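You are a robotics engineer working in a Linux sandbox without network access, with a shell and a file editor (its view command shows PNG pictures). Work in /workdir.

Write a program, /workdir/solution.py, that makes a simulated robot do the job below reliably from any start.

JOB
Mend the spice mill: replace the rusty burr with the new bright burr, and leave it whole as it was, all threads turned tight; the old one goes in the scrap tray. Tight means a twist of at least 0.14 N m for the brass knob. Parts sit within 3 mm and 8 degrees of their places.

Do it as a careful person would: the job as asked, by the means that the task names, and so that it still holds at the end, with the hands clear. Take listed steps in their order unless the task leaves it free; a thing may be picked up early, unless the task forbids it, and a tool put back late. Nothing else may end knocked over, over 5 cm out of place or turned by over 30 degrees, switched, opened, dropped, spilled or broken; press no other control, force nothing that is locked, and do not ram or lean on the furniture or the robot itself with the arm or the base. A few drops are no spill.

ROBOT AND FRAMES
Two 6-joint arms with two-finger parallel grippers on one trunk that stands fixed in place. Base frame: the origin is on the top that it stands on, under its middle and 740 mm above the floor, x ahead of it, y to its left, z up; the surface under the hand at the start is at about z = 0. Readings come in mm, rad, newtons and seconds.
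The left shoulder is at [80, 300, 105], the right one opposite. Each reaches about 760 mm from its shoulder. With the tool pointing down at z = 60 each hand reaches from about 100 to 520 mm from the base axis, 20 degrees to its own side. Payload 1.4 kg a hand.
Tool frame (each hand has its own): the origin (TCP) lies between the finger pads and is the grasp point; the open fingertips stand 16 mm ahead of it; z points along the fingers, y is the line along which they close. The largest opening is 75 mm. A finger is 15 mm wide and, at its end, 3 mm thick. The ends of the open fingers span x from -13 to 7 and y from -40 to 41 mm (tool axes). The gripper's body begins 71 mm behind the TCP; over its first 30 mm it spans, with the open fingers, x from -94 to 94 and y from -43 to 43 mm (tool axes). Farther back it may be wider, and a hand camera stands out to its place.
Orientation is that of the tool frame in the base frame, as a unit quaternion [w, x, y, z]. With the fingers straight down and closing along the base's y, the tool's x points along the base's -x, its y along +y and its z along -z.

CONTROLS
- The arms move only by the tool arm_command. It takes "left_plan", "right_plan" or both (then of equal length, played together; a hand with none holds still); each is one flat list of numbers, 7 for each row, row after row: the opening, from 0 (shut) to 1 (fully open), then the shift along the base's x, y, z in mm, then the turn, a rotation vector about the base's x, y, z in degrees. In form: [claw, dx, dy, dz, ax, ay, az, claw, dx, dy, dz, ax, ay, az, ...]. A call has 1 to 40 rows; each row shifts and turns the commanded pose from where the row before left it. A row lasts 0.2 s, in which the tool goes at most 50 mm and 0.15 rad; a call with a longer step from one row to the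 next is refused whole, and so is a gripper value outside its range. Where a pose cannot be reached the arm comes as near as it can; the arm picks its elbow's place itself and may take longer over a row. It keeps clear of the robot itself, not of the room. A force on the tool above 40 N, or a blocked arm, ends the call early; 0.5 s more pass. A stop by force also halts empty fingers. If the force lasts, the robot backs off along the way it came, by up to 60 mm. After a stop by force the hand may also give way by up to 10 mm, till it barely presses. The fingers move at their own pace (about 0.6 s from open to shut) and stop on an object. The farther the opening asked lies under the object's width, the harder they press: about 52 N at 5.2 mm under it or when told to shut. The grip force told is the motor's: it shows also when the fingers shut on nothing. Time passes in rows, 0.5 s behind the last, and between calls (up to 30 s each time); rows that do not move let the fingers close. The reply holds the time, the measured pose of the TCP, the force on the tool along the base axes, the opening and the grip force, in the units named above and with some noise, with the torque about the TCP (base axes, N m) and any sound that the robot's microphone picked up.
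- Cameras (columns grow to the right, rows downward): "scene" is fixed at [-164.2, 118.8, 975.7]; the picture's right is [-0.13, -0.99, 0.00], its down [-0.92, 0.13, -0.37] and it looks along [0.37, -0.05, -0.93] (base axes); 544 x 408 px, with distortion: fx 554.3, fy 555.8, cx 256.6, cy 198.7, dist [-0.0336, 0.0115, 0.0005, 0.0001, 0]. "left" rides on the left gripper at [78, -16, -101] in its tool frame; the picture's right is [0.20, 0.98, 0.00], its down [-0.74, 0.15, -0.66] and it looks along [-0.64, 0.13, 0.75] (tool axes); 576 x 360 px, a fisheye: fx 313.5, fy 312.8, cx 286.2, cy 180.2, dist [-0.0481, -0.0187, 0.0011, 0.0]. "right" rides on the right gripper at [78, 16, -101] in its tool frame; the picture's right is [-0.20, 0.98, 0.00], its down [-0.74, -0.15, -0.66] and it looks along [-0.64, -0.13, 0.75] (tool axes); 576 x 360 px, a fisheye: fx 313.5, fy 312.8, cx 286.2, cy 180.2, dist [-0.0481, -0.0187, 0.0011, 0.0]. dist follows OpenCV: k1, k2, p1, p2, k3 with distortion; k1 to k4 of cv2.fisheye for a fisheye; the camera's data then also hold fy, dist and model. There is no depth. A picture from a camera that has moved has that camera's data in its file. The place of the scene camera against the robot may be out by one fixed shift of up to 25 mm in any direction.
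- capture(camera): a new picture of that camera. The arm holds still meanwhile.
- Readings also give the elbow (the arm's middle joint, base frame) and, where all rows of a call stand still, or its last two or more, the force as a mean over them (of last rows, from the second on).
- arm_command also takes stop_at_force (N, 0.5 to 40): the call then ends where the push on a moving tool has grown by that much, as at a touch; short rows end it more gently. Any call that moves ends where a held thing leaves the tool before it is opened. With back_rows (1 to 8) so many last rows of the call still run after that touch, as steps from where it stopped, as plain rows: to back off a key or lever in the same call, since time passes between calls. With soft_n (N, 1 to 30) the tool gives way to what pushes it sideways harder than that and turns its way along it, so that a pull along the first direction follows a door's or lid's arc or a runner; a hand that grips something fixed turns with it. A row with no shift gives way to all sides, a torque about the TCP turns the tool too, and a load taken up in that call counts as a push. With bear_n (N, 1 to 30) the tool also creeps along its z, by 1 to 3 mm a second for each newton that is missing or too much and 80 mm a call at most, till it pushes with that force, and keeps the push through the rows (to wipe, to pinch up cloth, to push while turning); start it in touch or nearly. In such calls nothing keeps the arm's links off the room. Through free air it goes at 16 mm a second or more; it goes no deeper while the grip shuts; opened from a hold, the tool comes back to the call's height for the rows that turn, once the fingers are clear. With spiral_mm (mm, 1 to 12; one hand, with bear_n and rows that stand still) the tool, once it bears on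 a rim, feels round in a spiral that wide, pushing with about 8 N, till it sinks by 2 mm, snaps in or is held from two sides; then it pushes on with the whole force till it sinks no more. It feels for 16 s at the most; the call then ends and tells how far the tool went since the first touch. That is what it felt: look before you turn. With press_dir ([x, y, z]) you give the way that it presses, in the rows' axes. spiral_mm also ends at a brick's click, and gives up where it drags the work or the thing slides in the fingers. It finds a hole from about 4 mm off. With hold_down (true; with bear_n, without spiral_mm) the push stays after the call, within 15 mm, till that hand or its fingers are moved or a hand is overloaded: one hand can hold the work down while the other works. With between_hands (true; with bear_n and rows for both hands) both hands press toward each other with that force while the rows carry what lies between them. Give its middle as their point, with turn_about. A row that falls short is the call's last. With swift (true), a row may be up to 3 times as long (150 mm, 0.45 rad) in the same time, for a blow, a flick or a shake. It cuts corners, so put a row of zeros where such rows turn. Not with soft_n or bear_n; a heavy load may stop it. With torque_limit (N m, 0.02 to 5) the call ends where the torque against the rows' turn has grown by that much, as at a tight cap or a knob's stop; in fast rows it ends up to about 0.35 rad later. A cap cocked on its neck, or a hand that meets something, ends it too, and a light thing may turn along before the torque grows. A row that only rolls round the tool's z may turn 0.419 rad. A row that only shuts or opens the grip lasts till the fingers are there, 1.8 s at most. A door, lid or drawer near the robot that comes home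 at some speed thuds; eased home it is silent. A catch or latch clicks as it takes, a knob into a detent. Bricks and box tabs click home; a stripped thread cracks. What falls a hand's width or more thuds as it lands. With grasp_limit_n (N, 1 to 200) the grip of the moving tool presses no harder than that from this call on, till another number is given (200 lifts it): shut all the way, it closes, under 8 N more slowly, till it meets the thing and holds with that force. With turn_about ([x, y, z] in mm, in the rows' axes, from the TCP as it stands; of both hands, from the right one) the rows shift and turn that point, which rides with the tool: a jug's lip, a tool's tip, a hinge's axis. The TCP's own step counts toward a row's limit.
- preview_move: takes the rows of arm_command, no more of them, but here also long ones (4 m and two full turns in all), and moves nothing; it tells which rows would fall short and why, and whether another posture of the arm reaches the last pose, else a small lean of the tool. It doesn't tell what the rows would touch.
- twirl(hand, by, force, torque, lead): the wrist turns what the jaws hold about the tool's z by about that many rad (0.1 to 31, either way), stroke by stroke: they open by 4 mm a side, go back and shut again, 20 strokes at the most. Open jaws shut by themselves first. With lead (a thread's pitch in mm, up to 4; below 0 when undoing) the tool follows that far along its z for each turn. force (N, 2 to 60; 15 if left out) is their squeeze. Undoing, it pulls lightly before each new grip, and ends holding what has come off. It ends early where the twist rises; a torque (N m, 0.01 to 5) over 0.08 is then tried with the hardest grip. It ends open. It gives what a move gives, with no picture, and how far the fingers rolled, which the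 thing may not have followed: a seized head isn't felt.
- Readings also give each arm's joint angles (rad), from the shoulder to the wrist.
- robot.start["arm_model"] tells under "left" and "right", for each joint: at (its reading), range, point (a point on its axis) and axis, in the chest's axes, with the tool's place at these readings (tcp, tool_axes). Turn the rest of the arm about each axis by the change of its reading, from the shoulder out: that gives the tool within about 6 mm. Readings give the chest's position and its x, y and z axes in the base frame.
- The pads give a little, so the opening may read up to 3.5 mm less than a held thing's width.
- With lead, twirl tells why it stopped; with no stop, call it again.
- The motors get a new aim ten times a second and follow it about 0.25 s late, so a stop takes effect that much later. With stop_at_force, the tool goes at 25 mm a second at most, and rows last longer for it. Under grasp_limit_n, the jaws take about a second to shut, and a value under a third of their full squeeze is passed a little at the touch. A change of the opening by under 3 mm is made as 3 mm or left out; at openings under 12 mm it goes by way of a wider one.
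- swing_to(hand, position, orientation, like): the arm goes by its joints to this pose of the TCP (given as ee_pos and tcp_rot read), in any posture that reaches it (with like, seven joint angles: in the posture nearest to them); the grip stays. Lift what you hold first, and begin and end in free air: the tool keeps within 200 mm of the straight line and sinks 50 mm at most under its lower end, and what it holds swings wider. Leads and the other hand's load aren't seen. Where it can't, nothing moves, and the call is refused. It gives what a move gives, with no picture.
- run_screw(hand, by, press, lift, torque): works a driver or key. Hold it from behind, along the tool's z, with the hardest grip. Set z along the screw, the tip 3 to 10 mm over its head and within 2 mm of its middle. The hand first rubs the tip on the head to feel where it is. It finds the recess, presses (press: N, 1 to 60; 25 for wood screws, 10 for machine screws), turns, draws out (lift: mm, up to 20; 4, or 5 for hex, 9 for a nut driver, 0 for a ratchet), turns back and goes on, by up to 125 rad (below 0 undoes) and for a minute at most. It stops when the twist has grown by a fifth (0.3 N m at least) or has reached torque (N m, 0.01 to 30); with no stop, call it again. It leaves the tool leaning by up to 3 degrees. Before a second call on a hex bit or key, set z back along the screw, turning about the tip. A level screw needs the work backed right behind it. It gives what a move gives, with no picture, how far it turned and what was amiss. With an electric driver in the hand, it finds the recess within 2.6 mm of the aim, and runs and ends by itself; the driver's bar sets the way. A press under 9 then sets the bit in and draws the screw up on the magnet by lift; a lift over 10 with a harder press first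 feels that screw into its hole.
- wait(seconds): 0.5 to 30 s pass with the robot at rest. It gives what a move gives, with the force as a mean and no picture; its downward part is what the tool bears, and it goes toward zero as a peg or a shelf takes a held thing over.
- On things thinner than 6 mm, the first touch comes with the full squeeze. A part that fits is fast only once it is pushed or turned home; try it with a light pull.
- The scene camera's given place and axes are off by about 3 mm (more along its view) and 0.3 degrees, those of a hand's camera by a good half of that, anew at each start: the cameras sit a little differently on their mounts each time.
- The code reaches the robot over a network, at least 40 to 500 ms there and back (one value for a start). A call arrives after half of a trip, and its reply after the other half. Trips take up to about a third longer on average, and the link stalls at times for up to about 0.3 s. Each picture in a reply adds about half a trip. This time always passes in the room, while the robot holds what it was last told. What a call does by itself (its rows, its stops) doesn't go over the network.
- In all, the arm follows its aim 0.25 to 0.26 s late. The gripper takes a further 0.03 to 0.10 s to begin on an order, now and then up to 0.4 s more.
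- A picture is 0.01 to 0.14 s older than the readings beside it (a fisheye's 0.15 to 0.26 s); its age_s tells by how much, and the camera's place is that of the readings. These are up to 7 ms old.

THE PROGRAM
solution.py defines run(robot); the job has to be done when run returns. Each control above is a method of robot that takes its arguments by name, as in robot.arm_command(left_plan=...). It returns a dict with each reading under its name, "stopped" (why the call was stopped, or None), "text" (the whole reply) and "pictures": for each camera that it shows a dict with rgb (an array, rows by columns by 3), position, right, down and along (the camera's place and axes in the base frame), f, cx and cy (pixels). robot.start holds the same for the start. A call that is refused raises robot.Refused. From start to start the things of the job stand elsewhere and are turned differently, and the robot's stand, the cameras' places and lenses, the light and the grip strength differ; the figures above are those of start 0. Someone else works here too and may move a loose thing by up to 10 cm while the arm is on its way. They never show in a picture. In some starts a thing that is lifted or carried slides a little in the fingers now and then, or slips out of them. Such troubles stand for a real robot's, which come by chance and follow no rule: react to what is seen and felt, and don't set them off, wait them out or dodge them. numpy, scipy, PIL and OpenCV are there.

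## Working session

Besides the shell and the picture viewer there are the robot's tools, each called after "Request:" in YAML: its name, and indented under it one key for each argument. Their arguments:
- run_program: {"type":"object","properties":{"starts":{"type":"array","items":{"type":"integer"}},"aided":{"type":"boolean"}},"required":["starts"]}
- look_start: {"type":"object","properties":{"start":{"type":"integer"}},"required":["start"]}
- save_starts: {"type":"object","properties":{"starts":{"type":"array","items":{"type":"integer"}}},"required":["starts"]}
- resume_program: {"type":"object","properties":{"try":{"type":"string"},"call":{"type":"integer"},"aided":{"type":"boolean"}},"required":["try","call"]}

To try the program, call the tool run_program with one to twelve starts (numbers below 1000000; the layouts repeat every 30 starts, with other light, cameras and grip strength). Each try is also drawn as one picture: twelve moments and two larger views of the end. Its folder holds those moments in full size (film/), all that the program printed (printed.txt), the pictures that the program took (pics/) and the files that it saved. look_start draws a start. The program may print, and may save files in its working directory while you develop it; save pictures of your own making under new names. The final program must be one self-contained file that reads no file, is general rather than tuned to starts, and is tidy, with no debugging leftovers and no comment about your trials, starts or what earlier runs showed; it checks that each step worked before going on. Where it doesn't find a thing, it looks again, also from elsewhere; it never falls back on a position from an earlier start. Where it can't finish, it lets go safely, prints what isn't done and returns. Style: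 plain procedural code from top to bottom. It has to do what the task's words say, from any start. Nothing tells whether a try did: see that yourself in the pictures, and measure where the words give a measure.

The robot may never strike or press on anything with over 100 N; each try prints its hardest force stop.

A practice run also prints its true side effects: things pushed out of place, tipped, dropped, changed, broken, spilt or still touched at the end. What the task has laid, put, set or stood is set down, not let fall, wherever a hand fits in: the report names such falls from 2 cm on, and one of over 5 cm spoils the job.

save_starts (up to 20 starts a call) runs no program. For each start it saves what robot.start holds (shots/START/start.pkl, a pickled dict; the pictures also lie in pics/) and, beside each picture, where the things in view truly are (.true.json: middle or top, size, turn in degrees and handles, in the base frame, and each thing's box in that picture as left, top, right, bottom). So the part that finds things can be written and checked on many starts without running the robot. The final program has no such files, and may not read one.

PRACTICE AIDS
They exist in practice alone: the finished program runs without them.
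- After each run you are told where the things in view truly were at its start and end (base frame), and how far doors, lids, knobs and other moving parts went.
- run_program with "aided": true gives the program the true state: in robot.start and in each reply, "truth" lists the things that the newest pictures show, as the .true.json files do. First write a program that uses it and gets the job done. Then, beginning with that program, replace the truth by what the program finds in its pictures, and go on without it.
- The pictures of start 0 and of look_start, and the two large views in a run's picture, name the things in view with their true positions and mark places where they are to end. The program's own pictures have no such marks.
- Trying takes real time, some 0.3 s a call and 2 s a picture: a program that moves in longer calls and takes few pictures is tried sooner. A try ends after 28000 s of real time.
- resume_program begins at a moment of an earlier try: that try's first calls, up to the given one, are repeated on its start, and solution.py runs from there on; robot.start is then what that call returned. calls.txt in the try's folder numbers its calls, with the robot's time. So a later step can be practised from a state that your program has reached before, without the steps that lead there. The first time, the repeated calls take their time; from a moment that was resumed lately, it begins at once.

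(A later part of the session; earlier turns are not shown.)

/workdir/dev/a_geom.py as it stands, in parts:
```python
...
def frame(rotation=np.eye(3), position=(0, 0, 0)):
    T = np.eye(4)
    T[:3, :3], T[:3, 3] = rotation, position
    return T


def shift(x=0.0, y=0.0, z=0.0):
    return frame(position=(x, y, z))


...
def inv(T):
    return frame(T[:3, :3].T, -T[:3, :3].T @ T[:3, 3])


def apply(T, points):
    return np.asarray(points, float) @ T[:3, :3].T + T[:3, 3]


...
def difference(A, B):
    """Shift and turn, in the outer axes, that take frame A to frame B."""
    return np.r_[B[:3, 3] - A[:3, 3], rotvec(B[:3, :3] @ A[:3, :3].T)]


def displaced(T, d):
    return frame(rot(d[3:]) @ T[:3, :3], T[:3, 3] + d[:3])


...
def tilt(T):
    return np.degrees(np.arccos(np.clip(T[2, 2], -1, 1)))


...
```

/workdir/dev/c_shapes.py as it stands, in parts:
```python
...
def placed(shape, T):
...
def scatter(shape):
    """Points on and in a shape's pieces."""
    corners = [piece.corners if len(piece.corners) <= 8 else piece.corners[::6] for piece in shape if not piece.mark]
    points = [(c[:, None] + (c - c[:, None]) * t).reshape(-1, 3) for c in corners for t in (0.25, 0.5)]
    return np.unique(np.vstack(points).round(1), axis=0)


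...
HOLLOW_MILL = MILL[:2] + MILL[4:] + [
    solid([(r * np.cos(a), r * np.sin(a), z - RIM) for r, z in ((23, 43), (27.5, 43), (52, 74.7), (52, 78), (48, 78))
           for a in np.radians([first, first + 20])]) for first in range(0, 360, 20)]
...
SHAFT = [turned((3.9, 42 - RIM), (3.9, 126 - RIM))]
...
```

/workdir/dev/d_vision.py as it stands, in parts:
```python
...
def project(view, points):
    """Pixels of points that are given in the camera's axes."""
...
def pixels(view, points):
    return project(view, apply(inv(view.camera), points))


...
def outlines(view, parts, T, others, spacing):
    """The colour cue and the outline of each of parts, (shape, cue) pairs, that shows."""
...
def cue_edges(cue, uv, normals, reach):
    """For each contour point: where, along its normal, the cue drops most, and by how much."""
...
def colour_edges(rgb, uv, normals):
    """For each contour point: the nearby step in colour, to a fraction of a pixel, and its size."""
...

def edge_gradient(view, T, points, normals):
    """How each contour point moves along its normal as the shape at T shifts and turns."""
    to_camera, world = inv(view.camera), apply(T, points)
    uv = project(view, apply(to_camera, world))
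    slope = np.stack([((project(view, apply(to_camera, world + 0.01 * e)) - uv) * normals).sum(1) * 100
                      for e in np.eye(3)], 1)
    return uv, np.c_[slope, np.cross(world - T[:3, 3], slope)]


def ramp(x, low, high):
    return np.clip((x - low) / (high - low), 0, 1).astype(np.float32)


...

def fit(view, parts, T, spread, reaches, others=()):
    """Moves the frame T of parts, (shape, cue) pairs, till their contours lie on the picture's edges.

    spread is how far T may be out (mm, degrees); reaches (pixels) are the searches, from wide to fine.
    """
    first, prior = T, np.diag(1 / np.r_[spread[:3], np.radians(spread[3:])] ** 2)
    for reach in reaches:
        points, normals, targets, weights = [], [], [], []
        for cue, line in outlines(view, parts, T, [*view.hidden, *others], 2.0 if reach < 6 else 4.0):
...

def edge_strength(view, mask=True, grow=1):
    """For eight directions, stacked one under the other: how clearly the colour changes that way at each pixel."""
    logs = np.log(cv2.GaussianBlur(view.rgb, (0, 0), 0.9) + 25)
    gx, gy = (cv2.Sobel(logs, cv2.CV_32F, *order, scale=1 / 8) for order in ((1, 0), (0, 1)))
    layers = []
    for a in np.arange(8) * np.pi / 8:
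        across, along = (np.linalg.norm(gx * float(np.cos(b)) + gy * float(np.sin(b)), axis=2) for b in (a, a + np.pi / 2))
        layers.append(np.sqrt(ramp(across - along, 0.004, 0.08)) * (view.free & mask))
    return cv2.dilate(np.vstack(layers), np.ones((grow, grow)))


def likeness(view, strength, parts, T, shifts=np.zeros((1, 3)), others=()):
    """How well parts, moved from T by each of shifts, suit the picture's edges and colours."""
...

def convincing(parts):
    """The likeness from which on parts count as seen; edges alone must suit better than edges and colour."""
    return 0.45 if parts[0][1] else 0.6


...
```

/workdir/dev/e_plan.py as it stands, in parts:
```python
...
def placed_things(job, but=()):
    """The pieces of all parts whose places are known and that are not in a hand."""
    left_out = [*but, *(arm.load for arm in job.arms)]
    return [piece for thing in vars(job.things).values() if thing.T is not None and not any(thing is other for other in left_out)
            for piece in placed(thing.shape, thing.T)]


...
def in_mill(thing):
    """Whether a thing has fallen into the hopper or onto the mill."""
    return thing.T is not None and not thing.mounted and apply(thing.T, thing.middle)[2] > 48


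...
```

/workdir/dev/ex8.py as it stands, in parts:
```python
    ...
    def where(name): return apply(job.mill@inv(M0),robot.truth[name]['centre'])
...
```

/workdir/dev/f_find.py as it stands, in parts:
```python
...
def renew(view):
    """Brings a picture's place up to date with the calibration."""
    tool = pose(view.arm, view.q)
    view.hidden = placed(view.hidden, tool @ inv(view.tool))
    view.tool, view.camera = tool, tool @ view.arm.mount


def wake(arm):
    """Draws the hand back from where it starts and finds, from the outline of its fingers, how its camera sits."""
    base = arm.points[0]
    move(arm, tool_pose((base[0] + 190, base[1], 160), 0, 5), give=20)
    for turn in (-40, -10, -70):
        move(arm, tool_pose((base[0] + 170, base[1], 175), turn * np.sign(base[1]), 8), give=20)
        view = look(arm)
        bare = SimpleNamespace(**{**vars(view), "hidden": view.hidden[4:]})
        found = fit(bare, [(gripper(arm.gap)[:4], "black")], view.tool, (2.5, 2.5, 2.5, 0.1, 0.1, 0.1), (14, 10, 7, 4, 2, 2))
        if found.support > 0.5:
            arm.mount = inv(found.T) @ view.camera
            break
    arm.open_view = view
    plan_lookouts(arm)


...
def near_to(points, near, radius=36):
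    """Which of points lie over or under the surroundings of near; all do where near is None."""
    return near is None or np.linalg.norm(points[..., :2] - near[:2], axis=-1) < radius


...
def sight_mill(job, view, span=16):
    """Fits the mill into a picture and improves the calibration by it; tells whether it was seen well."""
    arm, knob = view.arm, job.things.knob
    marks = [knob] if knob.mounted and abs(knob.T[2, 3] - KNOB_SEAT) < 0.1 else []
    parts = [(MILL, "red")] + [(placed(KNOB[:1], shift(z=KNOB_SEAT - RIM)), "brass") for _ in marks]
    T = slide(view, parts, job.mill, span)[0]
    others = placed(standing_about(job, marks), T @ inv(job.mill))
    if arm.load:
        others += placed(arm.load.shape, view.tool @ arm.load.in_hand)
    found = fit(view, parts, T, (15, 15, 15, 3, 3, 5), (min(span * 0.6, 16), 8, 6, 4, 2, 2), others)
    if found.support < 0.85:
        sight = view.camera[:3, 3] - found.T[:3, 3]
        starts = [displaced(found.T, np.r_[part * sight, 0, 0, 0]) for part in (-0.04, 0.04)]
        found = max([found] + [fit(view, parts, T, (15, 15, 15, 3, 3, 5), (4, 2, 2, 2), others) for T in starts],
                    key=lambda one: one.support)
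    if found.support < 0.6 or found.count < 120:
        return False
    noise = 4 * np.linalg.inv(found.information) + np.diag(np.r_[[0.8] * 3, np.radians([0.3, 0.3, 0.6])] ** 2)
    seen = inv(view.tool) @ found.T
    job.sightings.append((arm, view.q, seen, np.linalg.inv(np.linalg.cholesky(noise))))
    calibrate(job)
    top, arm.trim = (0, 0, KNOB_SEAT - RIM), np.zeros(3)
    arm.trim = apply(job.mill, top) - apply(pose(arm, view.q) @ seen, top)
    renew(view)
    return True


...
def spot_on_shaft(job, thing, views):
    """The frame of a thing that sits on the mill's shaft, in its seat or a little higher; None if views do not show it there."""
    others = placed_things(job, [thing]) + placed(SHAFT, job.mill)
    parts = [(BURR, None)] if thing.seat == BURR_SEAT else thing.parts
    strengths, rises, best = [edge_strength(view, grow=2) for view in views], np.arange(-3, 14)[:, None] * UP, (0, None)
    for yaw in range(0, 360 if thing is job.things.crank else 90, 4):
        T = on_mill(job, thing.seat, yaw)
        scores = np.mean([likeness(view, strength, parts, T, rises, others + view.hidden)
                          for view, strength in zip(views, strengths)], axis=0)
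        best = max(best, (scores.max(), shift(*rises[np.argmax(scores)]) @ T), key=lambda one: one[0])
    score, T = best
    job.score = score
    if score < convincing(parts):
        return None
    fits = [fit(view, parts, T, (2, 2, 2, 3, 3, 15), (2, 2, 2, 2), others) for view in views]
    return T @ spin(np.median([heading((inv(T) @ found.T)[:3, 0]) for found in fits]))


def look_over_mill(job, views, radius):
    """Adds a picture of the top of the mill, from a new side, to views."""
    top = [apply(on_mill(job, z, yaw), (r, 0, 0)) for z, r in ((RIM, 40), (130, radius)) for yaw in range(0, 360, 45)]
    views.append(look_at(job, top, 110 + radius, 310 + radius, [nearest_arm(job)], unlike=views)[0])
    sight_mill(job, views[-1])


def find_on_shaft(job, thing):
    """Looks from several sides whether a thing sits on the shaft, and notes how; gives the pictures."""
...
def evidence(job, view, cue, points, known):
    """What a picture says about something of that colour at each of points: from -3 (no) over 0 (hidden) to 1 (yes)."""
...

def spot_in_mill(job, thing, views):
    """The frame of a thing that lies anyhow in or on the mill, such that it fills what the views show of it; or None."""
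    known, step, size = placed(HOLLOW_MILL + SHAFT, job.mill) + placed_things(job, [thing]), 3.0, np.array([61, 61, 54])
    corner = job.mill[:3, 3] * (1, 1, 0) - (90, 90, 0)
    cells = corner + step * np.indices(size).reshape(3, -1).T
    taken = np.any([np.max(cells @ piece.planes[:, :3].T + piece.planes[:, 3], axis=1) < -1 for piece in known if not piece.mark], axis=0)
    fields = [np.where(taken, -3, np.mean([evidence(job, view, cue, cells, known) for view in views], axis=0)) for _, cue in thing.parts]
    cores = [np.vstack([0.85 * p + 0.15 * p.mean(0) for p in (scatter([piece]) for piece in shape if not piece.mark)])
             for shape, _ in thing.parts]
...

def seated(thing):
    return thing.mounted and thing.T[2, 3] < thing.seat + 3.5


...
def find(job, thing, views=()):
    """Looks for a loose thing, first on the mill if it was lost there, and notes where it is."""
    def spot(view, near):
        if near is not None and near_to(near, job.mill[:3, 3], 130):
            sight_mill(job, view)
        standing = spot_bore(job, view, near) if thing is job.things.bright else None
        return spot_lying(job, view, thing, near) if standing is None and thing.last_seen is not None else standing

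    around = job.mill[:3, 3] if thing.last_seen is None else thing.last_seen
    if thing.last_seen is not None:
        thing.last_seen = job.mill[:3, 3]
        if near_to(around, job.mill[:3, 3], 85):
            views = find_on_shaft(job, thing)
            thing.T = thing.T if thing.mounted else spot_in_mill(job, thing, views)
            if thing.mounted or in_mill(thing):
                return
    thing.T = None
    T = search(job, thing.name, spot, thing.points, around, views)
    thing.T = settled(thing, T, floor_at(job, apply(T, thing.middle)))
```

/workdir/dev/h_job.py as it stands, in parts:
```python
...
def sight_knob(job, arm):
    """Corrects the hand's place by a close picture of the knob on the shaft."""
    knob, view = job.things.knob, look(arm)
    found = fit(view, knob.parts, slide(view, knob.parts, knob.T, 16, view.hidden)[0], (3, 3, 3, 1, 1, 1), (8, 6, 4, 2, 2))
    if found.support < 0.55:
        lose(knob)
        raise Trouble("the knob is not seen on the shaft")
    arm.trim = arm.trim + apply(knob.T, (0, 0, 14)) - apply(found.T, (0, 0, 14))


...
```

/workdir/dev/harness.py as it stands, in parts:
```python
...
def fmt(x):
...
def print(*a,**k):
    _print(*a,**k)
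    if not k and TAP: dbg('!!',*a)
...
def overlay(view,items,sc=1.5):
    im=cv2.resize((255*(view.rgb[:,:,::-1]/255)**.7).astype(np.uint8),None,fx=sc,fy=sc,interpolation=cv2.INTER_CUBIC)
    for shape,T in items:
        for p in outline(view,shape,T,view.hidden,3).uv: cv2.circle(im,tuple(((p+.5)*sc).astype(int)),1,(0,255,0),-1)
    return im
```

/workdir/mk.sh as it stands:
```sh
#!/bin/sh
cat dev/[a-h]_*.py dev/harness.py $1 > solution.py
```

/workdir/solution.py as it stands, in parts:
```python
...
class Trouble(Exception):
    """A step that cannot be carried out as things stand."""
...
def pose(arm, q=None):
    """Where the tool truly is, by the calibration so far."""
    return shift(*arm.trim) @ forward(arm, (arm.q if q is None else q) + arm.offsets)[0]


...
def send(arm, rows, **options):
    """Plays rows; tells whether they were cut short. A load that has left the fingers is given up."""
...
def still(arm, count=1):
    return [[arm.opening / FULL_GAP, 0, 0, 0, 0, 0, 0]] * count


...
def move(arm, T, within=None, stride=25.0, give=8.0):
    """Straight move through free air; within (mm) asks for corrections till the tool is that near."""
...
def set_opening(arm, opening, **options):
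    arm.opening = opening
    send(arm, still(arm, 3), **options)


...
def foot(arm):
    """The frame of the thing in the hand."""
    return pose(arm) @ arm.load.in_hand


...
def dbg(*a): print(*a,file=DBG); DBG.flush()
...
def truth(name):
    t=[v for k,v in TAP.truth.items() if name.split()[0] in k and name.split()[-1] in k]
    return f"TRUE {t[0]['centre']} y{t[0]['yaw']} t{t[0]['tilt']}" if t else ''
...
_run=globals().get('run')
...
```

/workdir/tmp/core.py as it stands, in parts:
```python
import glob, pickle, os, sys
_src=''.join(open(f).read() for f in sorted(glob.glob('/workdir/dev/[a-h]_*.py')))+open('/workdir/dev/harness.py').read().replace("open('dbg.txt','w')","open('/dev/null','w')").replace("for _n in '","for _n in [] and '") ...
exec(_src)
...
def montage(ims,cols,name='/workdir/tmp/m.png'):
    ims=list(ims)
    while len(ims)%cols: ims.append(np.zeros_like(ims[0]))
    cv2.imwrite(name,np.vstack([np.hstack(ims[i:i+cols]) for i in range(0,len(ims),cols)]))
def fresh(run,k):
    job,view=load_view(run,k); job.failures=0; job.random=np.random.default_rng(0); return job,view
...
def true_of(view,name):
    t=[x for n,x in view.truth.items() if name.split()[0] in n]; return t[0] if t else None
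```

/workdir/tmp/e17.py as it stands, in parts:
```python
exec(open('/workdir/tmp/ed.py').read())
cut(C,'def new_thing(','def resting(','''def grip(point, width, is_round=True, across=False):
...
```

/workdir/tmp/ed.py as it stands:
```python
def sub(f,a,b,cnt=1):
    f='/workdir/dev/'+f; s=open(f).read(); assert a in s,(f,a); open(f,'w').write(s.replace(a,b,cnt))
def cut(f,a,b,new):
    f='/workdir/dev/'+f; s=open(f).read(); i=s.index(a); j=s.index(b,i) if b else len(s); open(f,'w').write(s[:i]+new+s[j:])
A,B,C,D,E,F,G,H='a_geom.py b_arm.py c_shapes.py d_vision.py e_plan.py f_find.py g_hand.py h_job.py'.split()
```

```bash
cd /workdir && grep -n "fit(view\|fit(bare" dev/[a-h]_*.py | wc -l && cat > tmp/e30.py <<'E'
exec(open('/workdir/tmp/ed.py').read())
cut(D,'def fit(view, parts','def edge_strength','''def edges_near(view, parts, T, reach, others):
    """The contour points of parts at T, their normals, the edges within reach of them, and how clear these are."""
    found = [np.zeros((0, 8))]
    for cue, line in outlines(view, parts, T, [*view.hidden, *others], 2.0 if reach < 6 else 4.0):
        if cue is None or reach < 3:
            offset, contrast = colour_edges(view.rgb, line.uv, line.normals)
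            weight = ramp(contrast, 4, 25)
        else:
            offset, drop = cue_edges(view.cues[cue], line.uv, line.normals, reach)
            weight = ramp(drop, 0.2, 0.5) * line.outer
        found.append(np.c_[line.points, line.normals, line.uv + line.normals * offset[:, None], weight])
    return np.split(np.vstack(found), [3, 5, 7], axis=1)


def misses(view, T, points, normals, targets, weights):
    """How far contour points lie from their edges, the edges' weights, and how the points move with T."""
    to_camera, world = inv(view.camera), apply(T, points)
    uv = project(view, apply(to_camera, world))
    slope = np.stack([((project(view, apply(to_camera, world + 0.01 * e)) - uv) * normals).sum(1) * 100
                      for e in np.eye(3)], 1)
    return ((targets - uv) * normals).sum(1), weights[:, 0], np.c_[slope, np.cross(world - T[:3, 3], slope)]


def fit(views, parts, T, spread, reaches, others=()):
    """Moves the frame T of parts, (shape, cue) pairs, till their contours lie on the pictures' edges.

    spread is how far T may be out (mm, degrees); reaches (pixels) are the searches, from wide to fine.
    """
    first, prior = T, np.diag(1 / np.r_[spread[:3], np.radians(spread[3:])] ** 2)
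    for reach in reaches:
        edges, noise = [edges_near(view, parts, T, reach, others) for view in views], max(0.5, reach / 4)
        for _ in range(4):
            miss, weights, J = map(np.concatenate, zip(*(misses(view, T, *seen) for view, seen in zip(views, edges))))
            if not len(miss):
                return SimpleNamespace(T=first, information=prior, count=0, support=0.0)
            w = weights / (1 + (miss / noise) ** 2) / (2 * noise) ** 2
            information = J.T @ (J * w[:, None]) + prior
            T = displaced(T, np.linalg.solve(information, J.T @ (w * miss) - prior @ difference(first, T)))
    return SimpleNamespace(T=T, information=information, count=len(miss),
                           support=float(np.mean((np.abs(miss) < 1.5 * noise) & (weights > 0.2))))


''')
cut(D,'def edge_gradient','def ramp','')
for f in (F,G,H):
    p='/workdir/dev/'+f; s=open(p).read().replace('fit(view,','fit([view],').replace('fit(bare,','fit([bare],'); open(p,'w').write(s)
cut(F,'def spot_in_mill','def seated','''def likely_frames(job, thing, views, known):
    """Frames in which a thing fills what the views show of its colours about the mill, the best first, with how well."""
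    step, size = 3.0, np.array([61, 61, 54])
    corner = job.mill[:3, 3] * (1, 1, 0) - (90, 90, 0)
    cells = corner + step * np.indices(size).reshape(3, -1).T
    taken = np.any([np.max(cells @ piece.planes[:, :3].T + piece.planes[:, 3], axis=1) < -1
                    for piece in known if not piece.mark], axis=0)
    fields, cores = [], []
    for shape, cue in thing.parts:
        fields.append(np.where(taken, -3, np.mean([evidence(job, view, cue, cells, known) for view in views], axis=0)))
        core = np.vstack([0.85 * p + 0.15 * p.mean(0) for p in (scatter([piece]) for piece in shape if not piece.mark)])
        cores.append(job.random.permutation(core)[:120 // len(thing.parts)])

    def fill(turns, places):
        total = 0
        for field, core in zip(fields, cores):
            index = np.round((core @ turns.as_matrix().transpose(0, 2, 1) + (places - corner)[:, None]) / step)
            total = total + field[np.ravel_multi_index(np.moveaxis(index.astype(int), 2, 0), size, mode="clip")].mean(1)
        return total / len(cores)

    seeds, count, tries = cells[(fields[-1] > 0.6) & (cells[:, 2] > 30)], 400, 16
    if len(seeds) < 20:
        return []
    turns = Rotation.random(30000, job.random)
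    places = job.random.choice(seeds, len(turns)) - turns.apply(job.random.choice(cores[-1], len(turns)))
    best = np.argsort(-fill(turns, places))[:count]
    for spread in np.geomspace(1, 0.1, 16):
        turns, places = turns[best.repeat(tries)], places[best.repeat(tries)]
        jolts = spread * job.random.normal(size=(count * tries, 6)) * np.tile(np.arange(tries) / tries, count)[:, None]
        wobble, pivots = Rotation.from_rotvec(0.6 * jolts[:, 3:]), turns.apply(cores[-1].mean(0))
        turns, places = wobble * turns, places + pivots - wobble.apply(pivots) + 7 * jolts[:, :3]
        fills = fill(turns, places)
        best = np.argmax(fills.reshape(count, tries), axis=1) + tries * np.arange(count)
    return [(fills[k], frame(turns[k].as_matrix(), places[k])) for k in best[np.argsort(-fills[best])]]


def spot_in_mill(job, thing, views):
    """The frame of a thing that lies anyhow in or on the mill, and its likeness to the views; or None and 0."""
    known = placed(HOLLOW_MILL + SHAFT, job.mill) + placed_things(job, [thing])
    coarse, fine = ([edge_strength(view, grow=grow) for view in views] for grow in (3, 1))
    shifts, starts, best = np.array(list(product((-2.0, 0.0, 2.0), repeat=3))), [], (None, 0.0)
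    for fill, T in likely_frames(job, thing, views, known)[:150]:
        if fill > 0.15:
            scores = likeness_in_all(views, coarse, thing.parts, T, shifts, known)
            starts.append((scores.max(), shift(*shifts[np.argmax(scores)]) @ T))
    job.scores = []
    for _, T in sorted(starts, key=lambda start: -start[0])[:8]:
        T = fit(views, thing.parts, T, (3, 3, 3, 10, 10, 10), (4, 2, 2, 2, 2, 2), known).T
        best = max(best, (T, likeness_in_all(views, fine, thing.parts, T, others=known)[0]), key=lambda one: one[1])
        job.scores.append(likeness_in_all(views, fine, thing.parts, T, others=known)[0])
    job.score = best[1]
    return best


''')
sub(D,'def convincing','''def likeness_in_all(views, strengths, parts, T, shifts=np.zeros((1, 3)), others=()):
    return np.mean([likeness(view, strength, parts, T, shifts, others + view.hidden)
                    for view, strength in zip(views, strengths)], axis=0)


def convincing''')
sub(F,'''        scores = np.mean([likeness(view, strength, parts, T, rises, others + view.hidden)
                          for view, strength in zip(views, strengths)], axis=0)
''','''        scores = likeness_in_all(views, strengths, parts, T, rises, others)
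''')
E
python3 tmp/e30.py && cat > tmp/c11.py <<'E'
# c11.py run thing v0 v1 [v0 v1 ...]: spot_in_mill offline
exec(open('/workdir/tmp/core.py').read())
import time
def prep(run,name,ks):
    job,_=fresh(run,ks[-1]); th=getattr(job.things,name); V=[]
    for k in ks:
        _,view=fresh(run,k); view.arm=job.arms[view.arm.side=='right']; renew(view); sight_mill(job,view); V.append(view)
    th.T=None; th.mounted=False
    return job,th,V
def trial(run,name,ks,sc=1.3):
    job,th,V=prep(run,name,ks)
    t0=time.time(); T,s=spot_in_mill(job,th,V); tt=true_of(V[-1],th.name.split()[-1] if name in('knob','crank') else name)
    print(run,name,ks[0],None if T is None else (apply(T,th.middle).round(),round(tilt(T))),'true',tt and (tt['centre'],tt['tilt']),'mill',job.mill[:2,3].round(),np.array(job.scores),round(time.time()-t0))
    ims=[]
    for v in V:
        im=overlay(v,[] if T is None else [(th.shape,T)],sc); u=(pixels(v,job.mill[:3,3]+(0,0,20))*sc).astype(int); im=cv2.copyMakeBorder(im,150,150,150,150,0); ims.append(im[u[1]:u[1]+300,u[0]:u[0]+300])
    return job,th,T,ims
if __name__=='__main__':
    IM=[]
    for a,b in zip(sys.argv[3::2],sys.argv[4::2]):
        job,th,T,ims=trial(sys.argv[1],sys.argv[2],range(int(a),int(b)+1)); IM+=ims
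    montage(IM,4)
E
python3 tmp/c11.py 028_start11 knob 16 19 16 17; python3 tmp/c11.py 040_start325 knob 16 17 20 21 24 25 28 29 32 33 36 37
```

```text
10
028_start11 knob 16 (array([225.,  50.,  78.]), 163) true ([228.0, 55.0, 73.0], 14) mill [231.  26.] [0.67 0.67 0.69 0.65 0.64 0.65 0.67 0.64] 12
028_start11 knob 16 (array([226.,  49.,  79.]), 164) true ([228.0, 55.0, 73.0], 14) mill [232.  25.] [0.65 0.67 0.69 0.7  0.69 0.68 0.66 0.7 ] 6
040_start325 knob 16 (array([238.,  84., 131.]), 22) true ([236.0, 83.0, 131.0], 21) mill [237.  81.] [0.9  0.9  0.89 0.89 0.89 0.89 0.89 0.77] 7
040_start325 knob 20 (array([239.,  83., 132.]), 22) true ([236.0, 83.0, 131.0], 21) mill [238.  80.] [0.88 0.88 0.88 0.88 0.89 0.88 0.88 0.88] 7
040_start325 knob 24 (array([239.,  83., 132.]), 21) true ([236.0, 83.0, 131.0], 21) mill [239.  79.] [0.89 0.88 0.89 0.89 0.88 0.88 0.89 0.88] 8
040_start325 knob 28 (array([239.,  83., 132.]), 22) true ([236.0, 83.0, 131.0], 21) mill [239.  80.] [0.89 0.89 0.89 0.89 0.89 0.89 0.79 0.76] 8
040_start325 knob 32 (array([239.,  83., 132.]), 22) true ([236.0, 83.0, 131.0], 21) mill [238.  80.] [0.87 0.87 0.88 0.87 0.87 0.87 0.87 0.88] 7
040_start325 knob 36 (array([239.,  83., 132.]), 22) true ([236.0, 83.0, 131.0], 21) mill [238.  80.] [0.88 0.88 0.88 0.87 0.88 0.88 0.88 0.77] 7
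```

```bash
cd /workdir && python3 - <<'E'
exec(open('/workdir/tmp/c11.py').read().split("if __name__")[0])
job,th,T,ims=trial('028_start11','knob',range(16,20),2.5); montage(ims,4)
job,th,V=prep('028_start11','knob',range(16,20))
known = placed(HOLLOW_MILL + SHAFT, job.mill) + placed_things(job, [th])
L=likely_frames(job,th,V,known)
print([(round(f,2),round(tilt(T))) for f,T in L[::10]])
print([(k,round(f,2),round(tilt(T))) for k,(f,T) in enumerate(L) if tilt(T)<35])
E
```

```text
028_start11 knob 16 (array([225.,  50.,  78.]), 163) true ([228.0, 55.0, 73.0], 14) mill [231.  26.] [0.67 0.67 0.69 0.65 0.64 0.65 0.67 0.64] 13
[(np.float32(0.79), 81), (np.float32(0.75), 63), (np.float32(0.75), 159), (np.float32(0.75), 177), (np.float32(0.74), 78), (np.float32(0.74), 144), (np.float32(0.74), 148), (np.float32(0.74), 153), (np.float32(0.74), 147), (np.float32(0.73), 142), (np.float32(0.73), 145), (np.float32(0.73), 58), (np.float32(0.73), 121), (np.float32(0.73), 125), (np.float32(0.73), 158), (np.float32(0.72), 25), (np.float32(0.72), 28), (np.float32(0.72), 88), (np.float32(0.72), 28), (np.float32(0.72), 125), (np.float32(0.72), 92), (np.float32(0.71), 74), (np.float32(0.71), 103), (np.float32(0.71), 125), (np.float32(0.71), 137), (np.float32(0.71), 66), (np.float32(0.71), 86), (np.float32(0.71), 97), (np.float32(0.71), 168), (np.float32(0.71), 90), (np.float32(0.71), 169), (np.float32(0.7), 158), (np.float32(0.7), 95), (np.float32(0.7), 81), (np.float32(0.7), 122), (np.float32(0.7), 158), (np.float32(0.69), 149), (np.float32(0.69), 71), (np.float32(0.68), 19), (np.float32(0.67), 92)]
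[(38, np.float32(0.74), 27), (54, np.float32(0.74), 24), (77, np.float32(0.74), 26), (81, np.float32(0.74), 16), (99, np.float32(0.73), 25), (107, np.float32(0.73), 7), (150, np.float32(0.72), 25), (160, np.float32(0.72), 28), (161, np.float32(0.72), 19), (162, np.float32(0.72), 18), (171, np.float32(0.72), 31), (180, np.float32(0.72), 28), (184, np.float32(0.72), 32), (193, np.float32(0.72), 12), (222, np.float32(0.71), 30), (226, np.float32(0.71), 15), (235, np.float32(0.71), 15), (247, np.float32(0.71), 10), (275, np.float32(0.71), 13), (328, np.float32(0.7), 28), (349, np.float32(0.7), 24), (364, np.float32(0.69), 25), (380, np.float32(0.68), 19), (382, np.float32(0.68), 33), (386, np.float32(0.68), 28), (393, np.float32(0.66), 25)]
```

View /workdir/tmp/m.png

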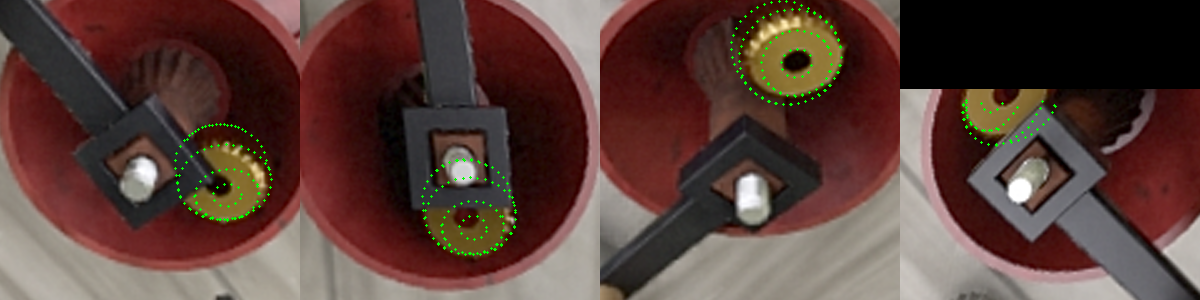

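```bash
cd /workdir && python3 - <<'E'
exec(open('/workdir/tmp/c11.py').read().split("if __name__")[0])
job,th,V=prep('028_start11','knob',range(16,20))
print([(n,t.T is not None,t.mounted) for n,t in vars(job.things).items()], fmt(job.things.crank.T), fmt(job.things.rusty.T))
known = placed(HOLLOW_MILL + SHAFT, job.mill) + placed_things(job, [th])
L=likely_frames(job,th,V,known)
coarse, fine = ([edge_strength(view, grow=grow) for view in V] for grow in (3, 1))
shifts=np.array(list(product((-2.0, 0.0, 2.0), repeat=3)))
for f,T in [x for x in L if tilt(x[1])<35][:8]+[x for x in L if tilt(x[1])>150][:4]:
    sc=likeness_in_all(V,coarse,th.parts,T,shifts,known); T1=shift(*shifts[sc.argmax()])@T
    fo=fit(V,th.parts,T1,(3,3,3,10,10,10),(4,2,2,2,2,2),known)
    print(round(tilt(T)),sc.max().round(2),'>',apply(fo.T,th.middle).round(),round(tilt(fo.T)),round(fo.support,2),likeness_in_all(V,fine,th.parts,fo.T,others=known).round(2),likeness_in_all(V,fine,[(th.shape,None)],fo.T,others=known).round(2))
E
```

```text
[('knob', False, False), ('crank', True, True), ('rusty', True, True), ('bright', True, False)] <231.3 26.2 104.0 y-91.5 t0.0> <231.3 26.2 42.0 y-91.5 t0.0>
27 0.75 > [225.  49.  77.] 46 0.35 [0.64] [0.59]
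24 0.74 > [225.  49.  76.] 41 0.34 [0.62] [0.57]
26 0.73 > [227.  49.  80.] 13 0.26 [0.6] [0.54]
16 0.71 > [225.  50.  72.] 14 0.65 [0.67] [0.68]
25 0.74 > [225.  49.  75.] 34 0.35 [0.62] [0.57]
7 0.69 > [225.  50.  72.] 7 0.61 [0.68] [0.69]
25 0.74 > [225.  50.  72.] 15 0.65 [0.67] [0.69]
28 0.75 > [225.  49.  76.] 42 0.32 [0.62] [0.57]
159 0.76 > [226.  51.  77.] 152 0.37 [0.66] [0.59]
174 0.74 > [225.  49.  80.] 158 0.32 [0.67] [0.61]
177 0.79 > [226.  50.  76.] 163 0.37 [0.67] [0.61]
173 0.71 > [226.  49.  81.] 158 0.31 [0.66] [0.6]
```

```bash
cd /workdir && cat > tmp/e31.py <<'E'
exec(open('/workdir/tmp/ed.py').read())
cut(F,'def spot_in_mill','def seated','''def spot_in_mill(job, thing, views):
    """The frame of a thing that lies anyhow in or on the mill, or None."""
    known, bare = placed(HOLLOW_MILL + SHAFT, job.mill) + placed_things(job, [thing]), [(thing.shape, None)]
    strengths, shifts = [edge_strength(view, grow=2) for view in views], 2.0 * (np.indices((5, 5, 5)).reshape(3, -1).T - 2)
    starts = [(1.0, thing.T)] if thing.mounted else []
    for fill, T in likely_frames(job, thing, views, known)[:200]:
        if fill > 0.15:
            scores = likeness_in_all(views, strengths, bare, T, shifts, known)
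            starts.append((scores.max(), shift(*shifts[np.argmax(scores)]) @ T))
    frames = [T for _, T in sorted(starts, key=lambda start: -start[0])]
    for count in (24, 6):
        fits = sorted((fit(views, bare, T, (3, 3, 3, 10, 10, 10), (2, 2, 2, 2), known) for T in frames[:count]),
                      key=lambda found: -found.support)
        frames = [found.T for found in fits]
    job.scores = [found.support for found in fits]; job.score = max(job.scores, default=0)
    return frames[0] if fits and fits[0].support > 0.35 else None


def find_in_mill(job, thing):
    """Looks whether a thing sits on the shaft, hangs crooked on it or lies in the hopper; tells whether it does."""
    views = find_on_shaft(job, thing)
    while len(views) < 4:
        look_over_mill(job, views, 80 if thing is job.things.crank else 40)
    T = spot_in_mill(job, thing, views)
    if T is not None and not (thing.mounted and tilt(T) < 10 and near_to(T[:3, 3], job.mill[:3, 3], 4)):
        thing.T, thing.mounted = T, False
    return thing.mounted or in_mill(thing)


''')
sub(F,'''        if near_to(around, job.mill[:3, 3], 85):
            views = find_on_shaft(job, thing)
            thing.T = thing.T if thing.mounted else spot_in_mill(job, thing, views)
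            if thing.mounted or in_mill(thing):
                return
''','''        if near_to(around, job.mill[:3, 3], 85) and find_in_mill(job, thing):
            return
''')
sub(H,'(3, 3, 3, 1, 1, 1), (8, 6, 4, 2, 2))','(3, 3, 3, 3, 3, 1), (8, 6, 4, 2, 2))')
E
python3 tmp/e31.py; sed -i 's/T,s=spot_in_mill/T=spot_in_mill/' tmp/c11.py
python3 tmp/c11.py 028_start11 knob 16 19 16 17; python3 tmp/c11.py 040_start325 knob 16 17 20 21; sed -n '/^def find_on_shaft/,/^def evidence/p' dev/f_find.py
```

```text
028_start11 knob 16 (array([225.,  50.,  72.]), 15) true ([228.0, 55.0, 73.0], 14) mill [231.  26.] [0.67 0.66 0.65 0.65 0.65 0.63] 14
028_start11 knob 16 (array([225.,  49.,  74.]), 12) true ([228.0, 55.0, 73.0], 14) mill [232.  25.] [0.7  0.7  0.68 0.68 0.68 0.63] 7
040_start325 knob 16 (array([238.,  84., 131.]), 22) true ([236.0, 83.0, 131.0], 21) mill [237.  81.] [0.76 0.76 0.76 0.75 0.75 0.74] 7
040_start325 knob 20 (array([239.,  83., 132.]), 22) true ([236.0, 83.0, 131.0], 21) mill [238.  80.] [0.8  0.8  0.79 0.79 0.79 0.78] 8
def find_on_shaft(job, thing):
    """Looks from several sides whether a thing sits on the shaft, and notes how; gives the pictures."""
    views, is_crank = [], thing is job.things.crank
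    job.unknown = [crank_sweep(job)] if thing.T is None or job.things.crank.mounted else []
    thing.T, thing.mounted, thing.last_seen = None, False, job.mill[:3, 3]
    while thing.T is None and len(views) < 4:
        look_over_mill(job, views, 80 if is_crank else 25)
        if len(views) > 1:
            thing.T = spot_on_shaft(job, thing, views[-2:])
    thing.mounted, job.unknown = thing.T is not None, []
    return views


def evidence(job, view, cue, points, known):
```

```bash
cd /workdir && cat > tmp/e32.py <<'E'
exec(open('/workdir/tmp/ed.py').read())
sub(F,'def find_on_shaft(job, thing):','def find_on_shaft(job, thing, least_views=2):')
sub(F,'        if len(views) > 1:\n            thing.T = spot_on_shaft','        if len(views) >= least_views:\n            thing.T = spot_on_shaft')
sub(F,'''    views = find_on_shaft(job, thing)
    while len(views) < 4:
        look_over_mill(job, views, 80 if thing is job.things.crank else 40)
    T = spot_in_mill(job, thing, views)
''','''    T = spot_in_mill(job, thing, find_on_shaft(job, thing, 4))
''')
sub(F,'80 if is_crank else 25','80 if is_crank else 35')
E
python3 tmp/e32.py; cat > dev/ex18.py <<'E'
# fault injection: drops over the mill
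import os, json
PLANS=json.load(open('/workdir/tmp/plans.json'))
def _claim():
    for k in range(len(PLANS)):
        try: os.close(os.open(f'/workdir/tmp/claims/{k}',os.O_CREAT|os.O_EXCL)); return k
        except FileExistsError: pass
    return 0
PLAN=[]
def _drop(arm,phase):
    load=arm.load
    for p in PLAN:
        if load is not None and p[0] in load.name and p[1]==phase:
            PLAN.remove(p); d=np.array(p[2:5],float)
            if d.any(): move(arm,shift(*d)@pose(arm),give=20)
            print('INJECT',p)
            load.T, load.last_seen, load.mounted, arm.load = None, pose(arm)[:3, 3], False, None
            set_opening(arm,min(75,load.width+22)); send(arm,still(arm,5))
            dbg('   dropped',truth(load.name))
            raise Trouble('injected drop of the '+load.name)
_sd=set_down
def set_down(job,arm,T):
    if near_to(foot(arm)[:3,3],job.mill[:3,3],25): _drop(arm,'off')
    return _sd(job,arm,T)
_ta=take_aim
def take_aim(job,arm):
    _ta(job,arm); _drop(arm,'on')
_lf=lift
def lift(arm,rise,*a):
    if arm.load.mounted and any(p[0] in arm.load.name and p[1]=='mid' for p in PLAN):
        p=[p for p in PLAN if p[0] in arm.load.name and p[1]=='mid'][0]; _lf(arm,p[5]); _drop(arm,'mid')
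    return _lf(arm,rise,*a)
def main(robot):
    PLAN.extend(PLANS[_claim()]); _run(robot)
E
cat > tmp/inj.sh <<'E'
#!/bin/sh
rm -rf /workdir/tmp/claims; mkdir /workdir/tmp/claims; cd /workdir; ./mk.sh dev/ex18.py
E
chmod +x tmp/inj.sh; cat > tmp/plans.json <<'E'
[[["knob","off",0,0,0]],
 [["knob","off",-18,12,5]],
 [["knob","off",10,22,10]],
 [["crank","mid",0,0,0,14]],
 [["crank","off",0,0,0]],
 [["crank","off",-12,20,8]],
 [["rusty","off",0,0,0]],
 [["rusty","off",-10,18,6]],
 [["bright","on",0,0,0]],
 [["crank","on",0,0,0]],
 [["knob","on",0,0,0]],
 [["knob","on",-20,8,0]]]
E
tmp/inj.sh; python3 -c "
import ast;ast.parse(open('/workdir/solution.py').read())"
```

```text
(no output)
```

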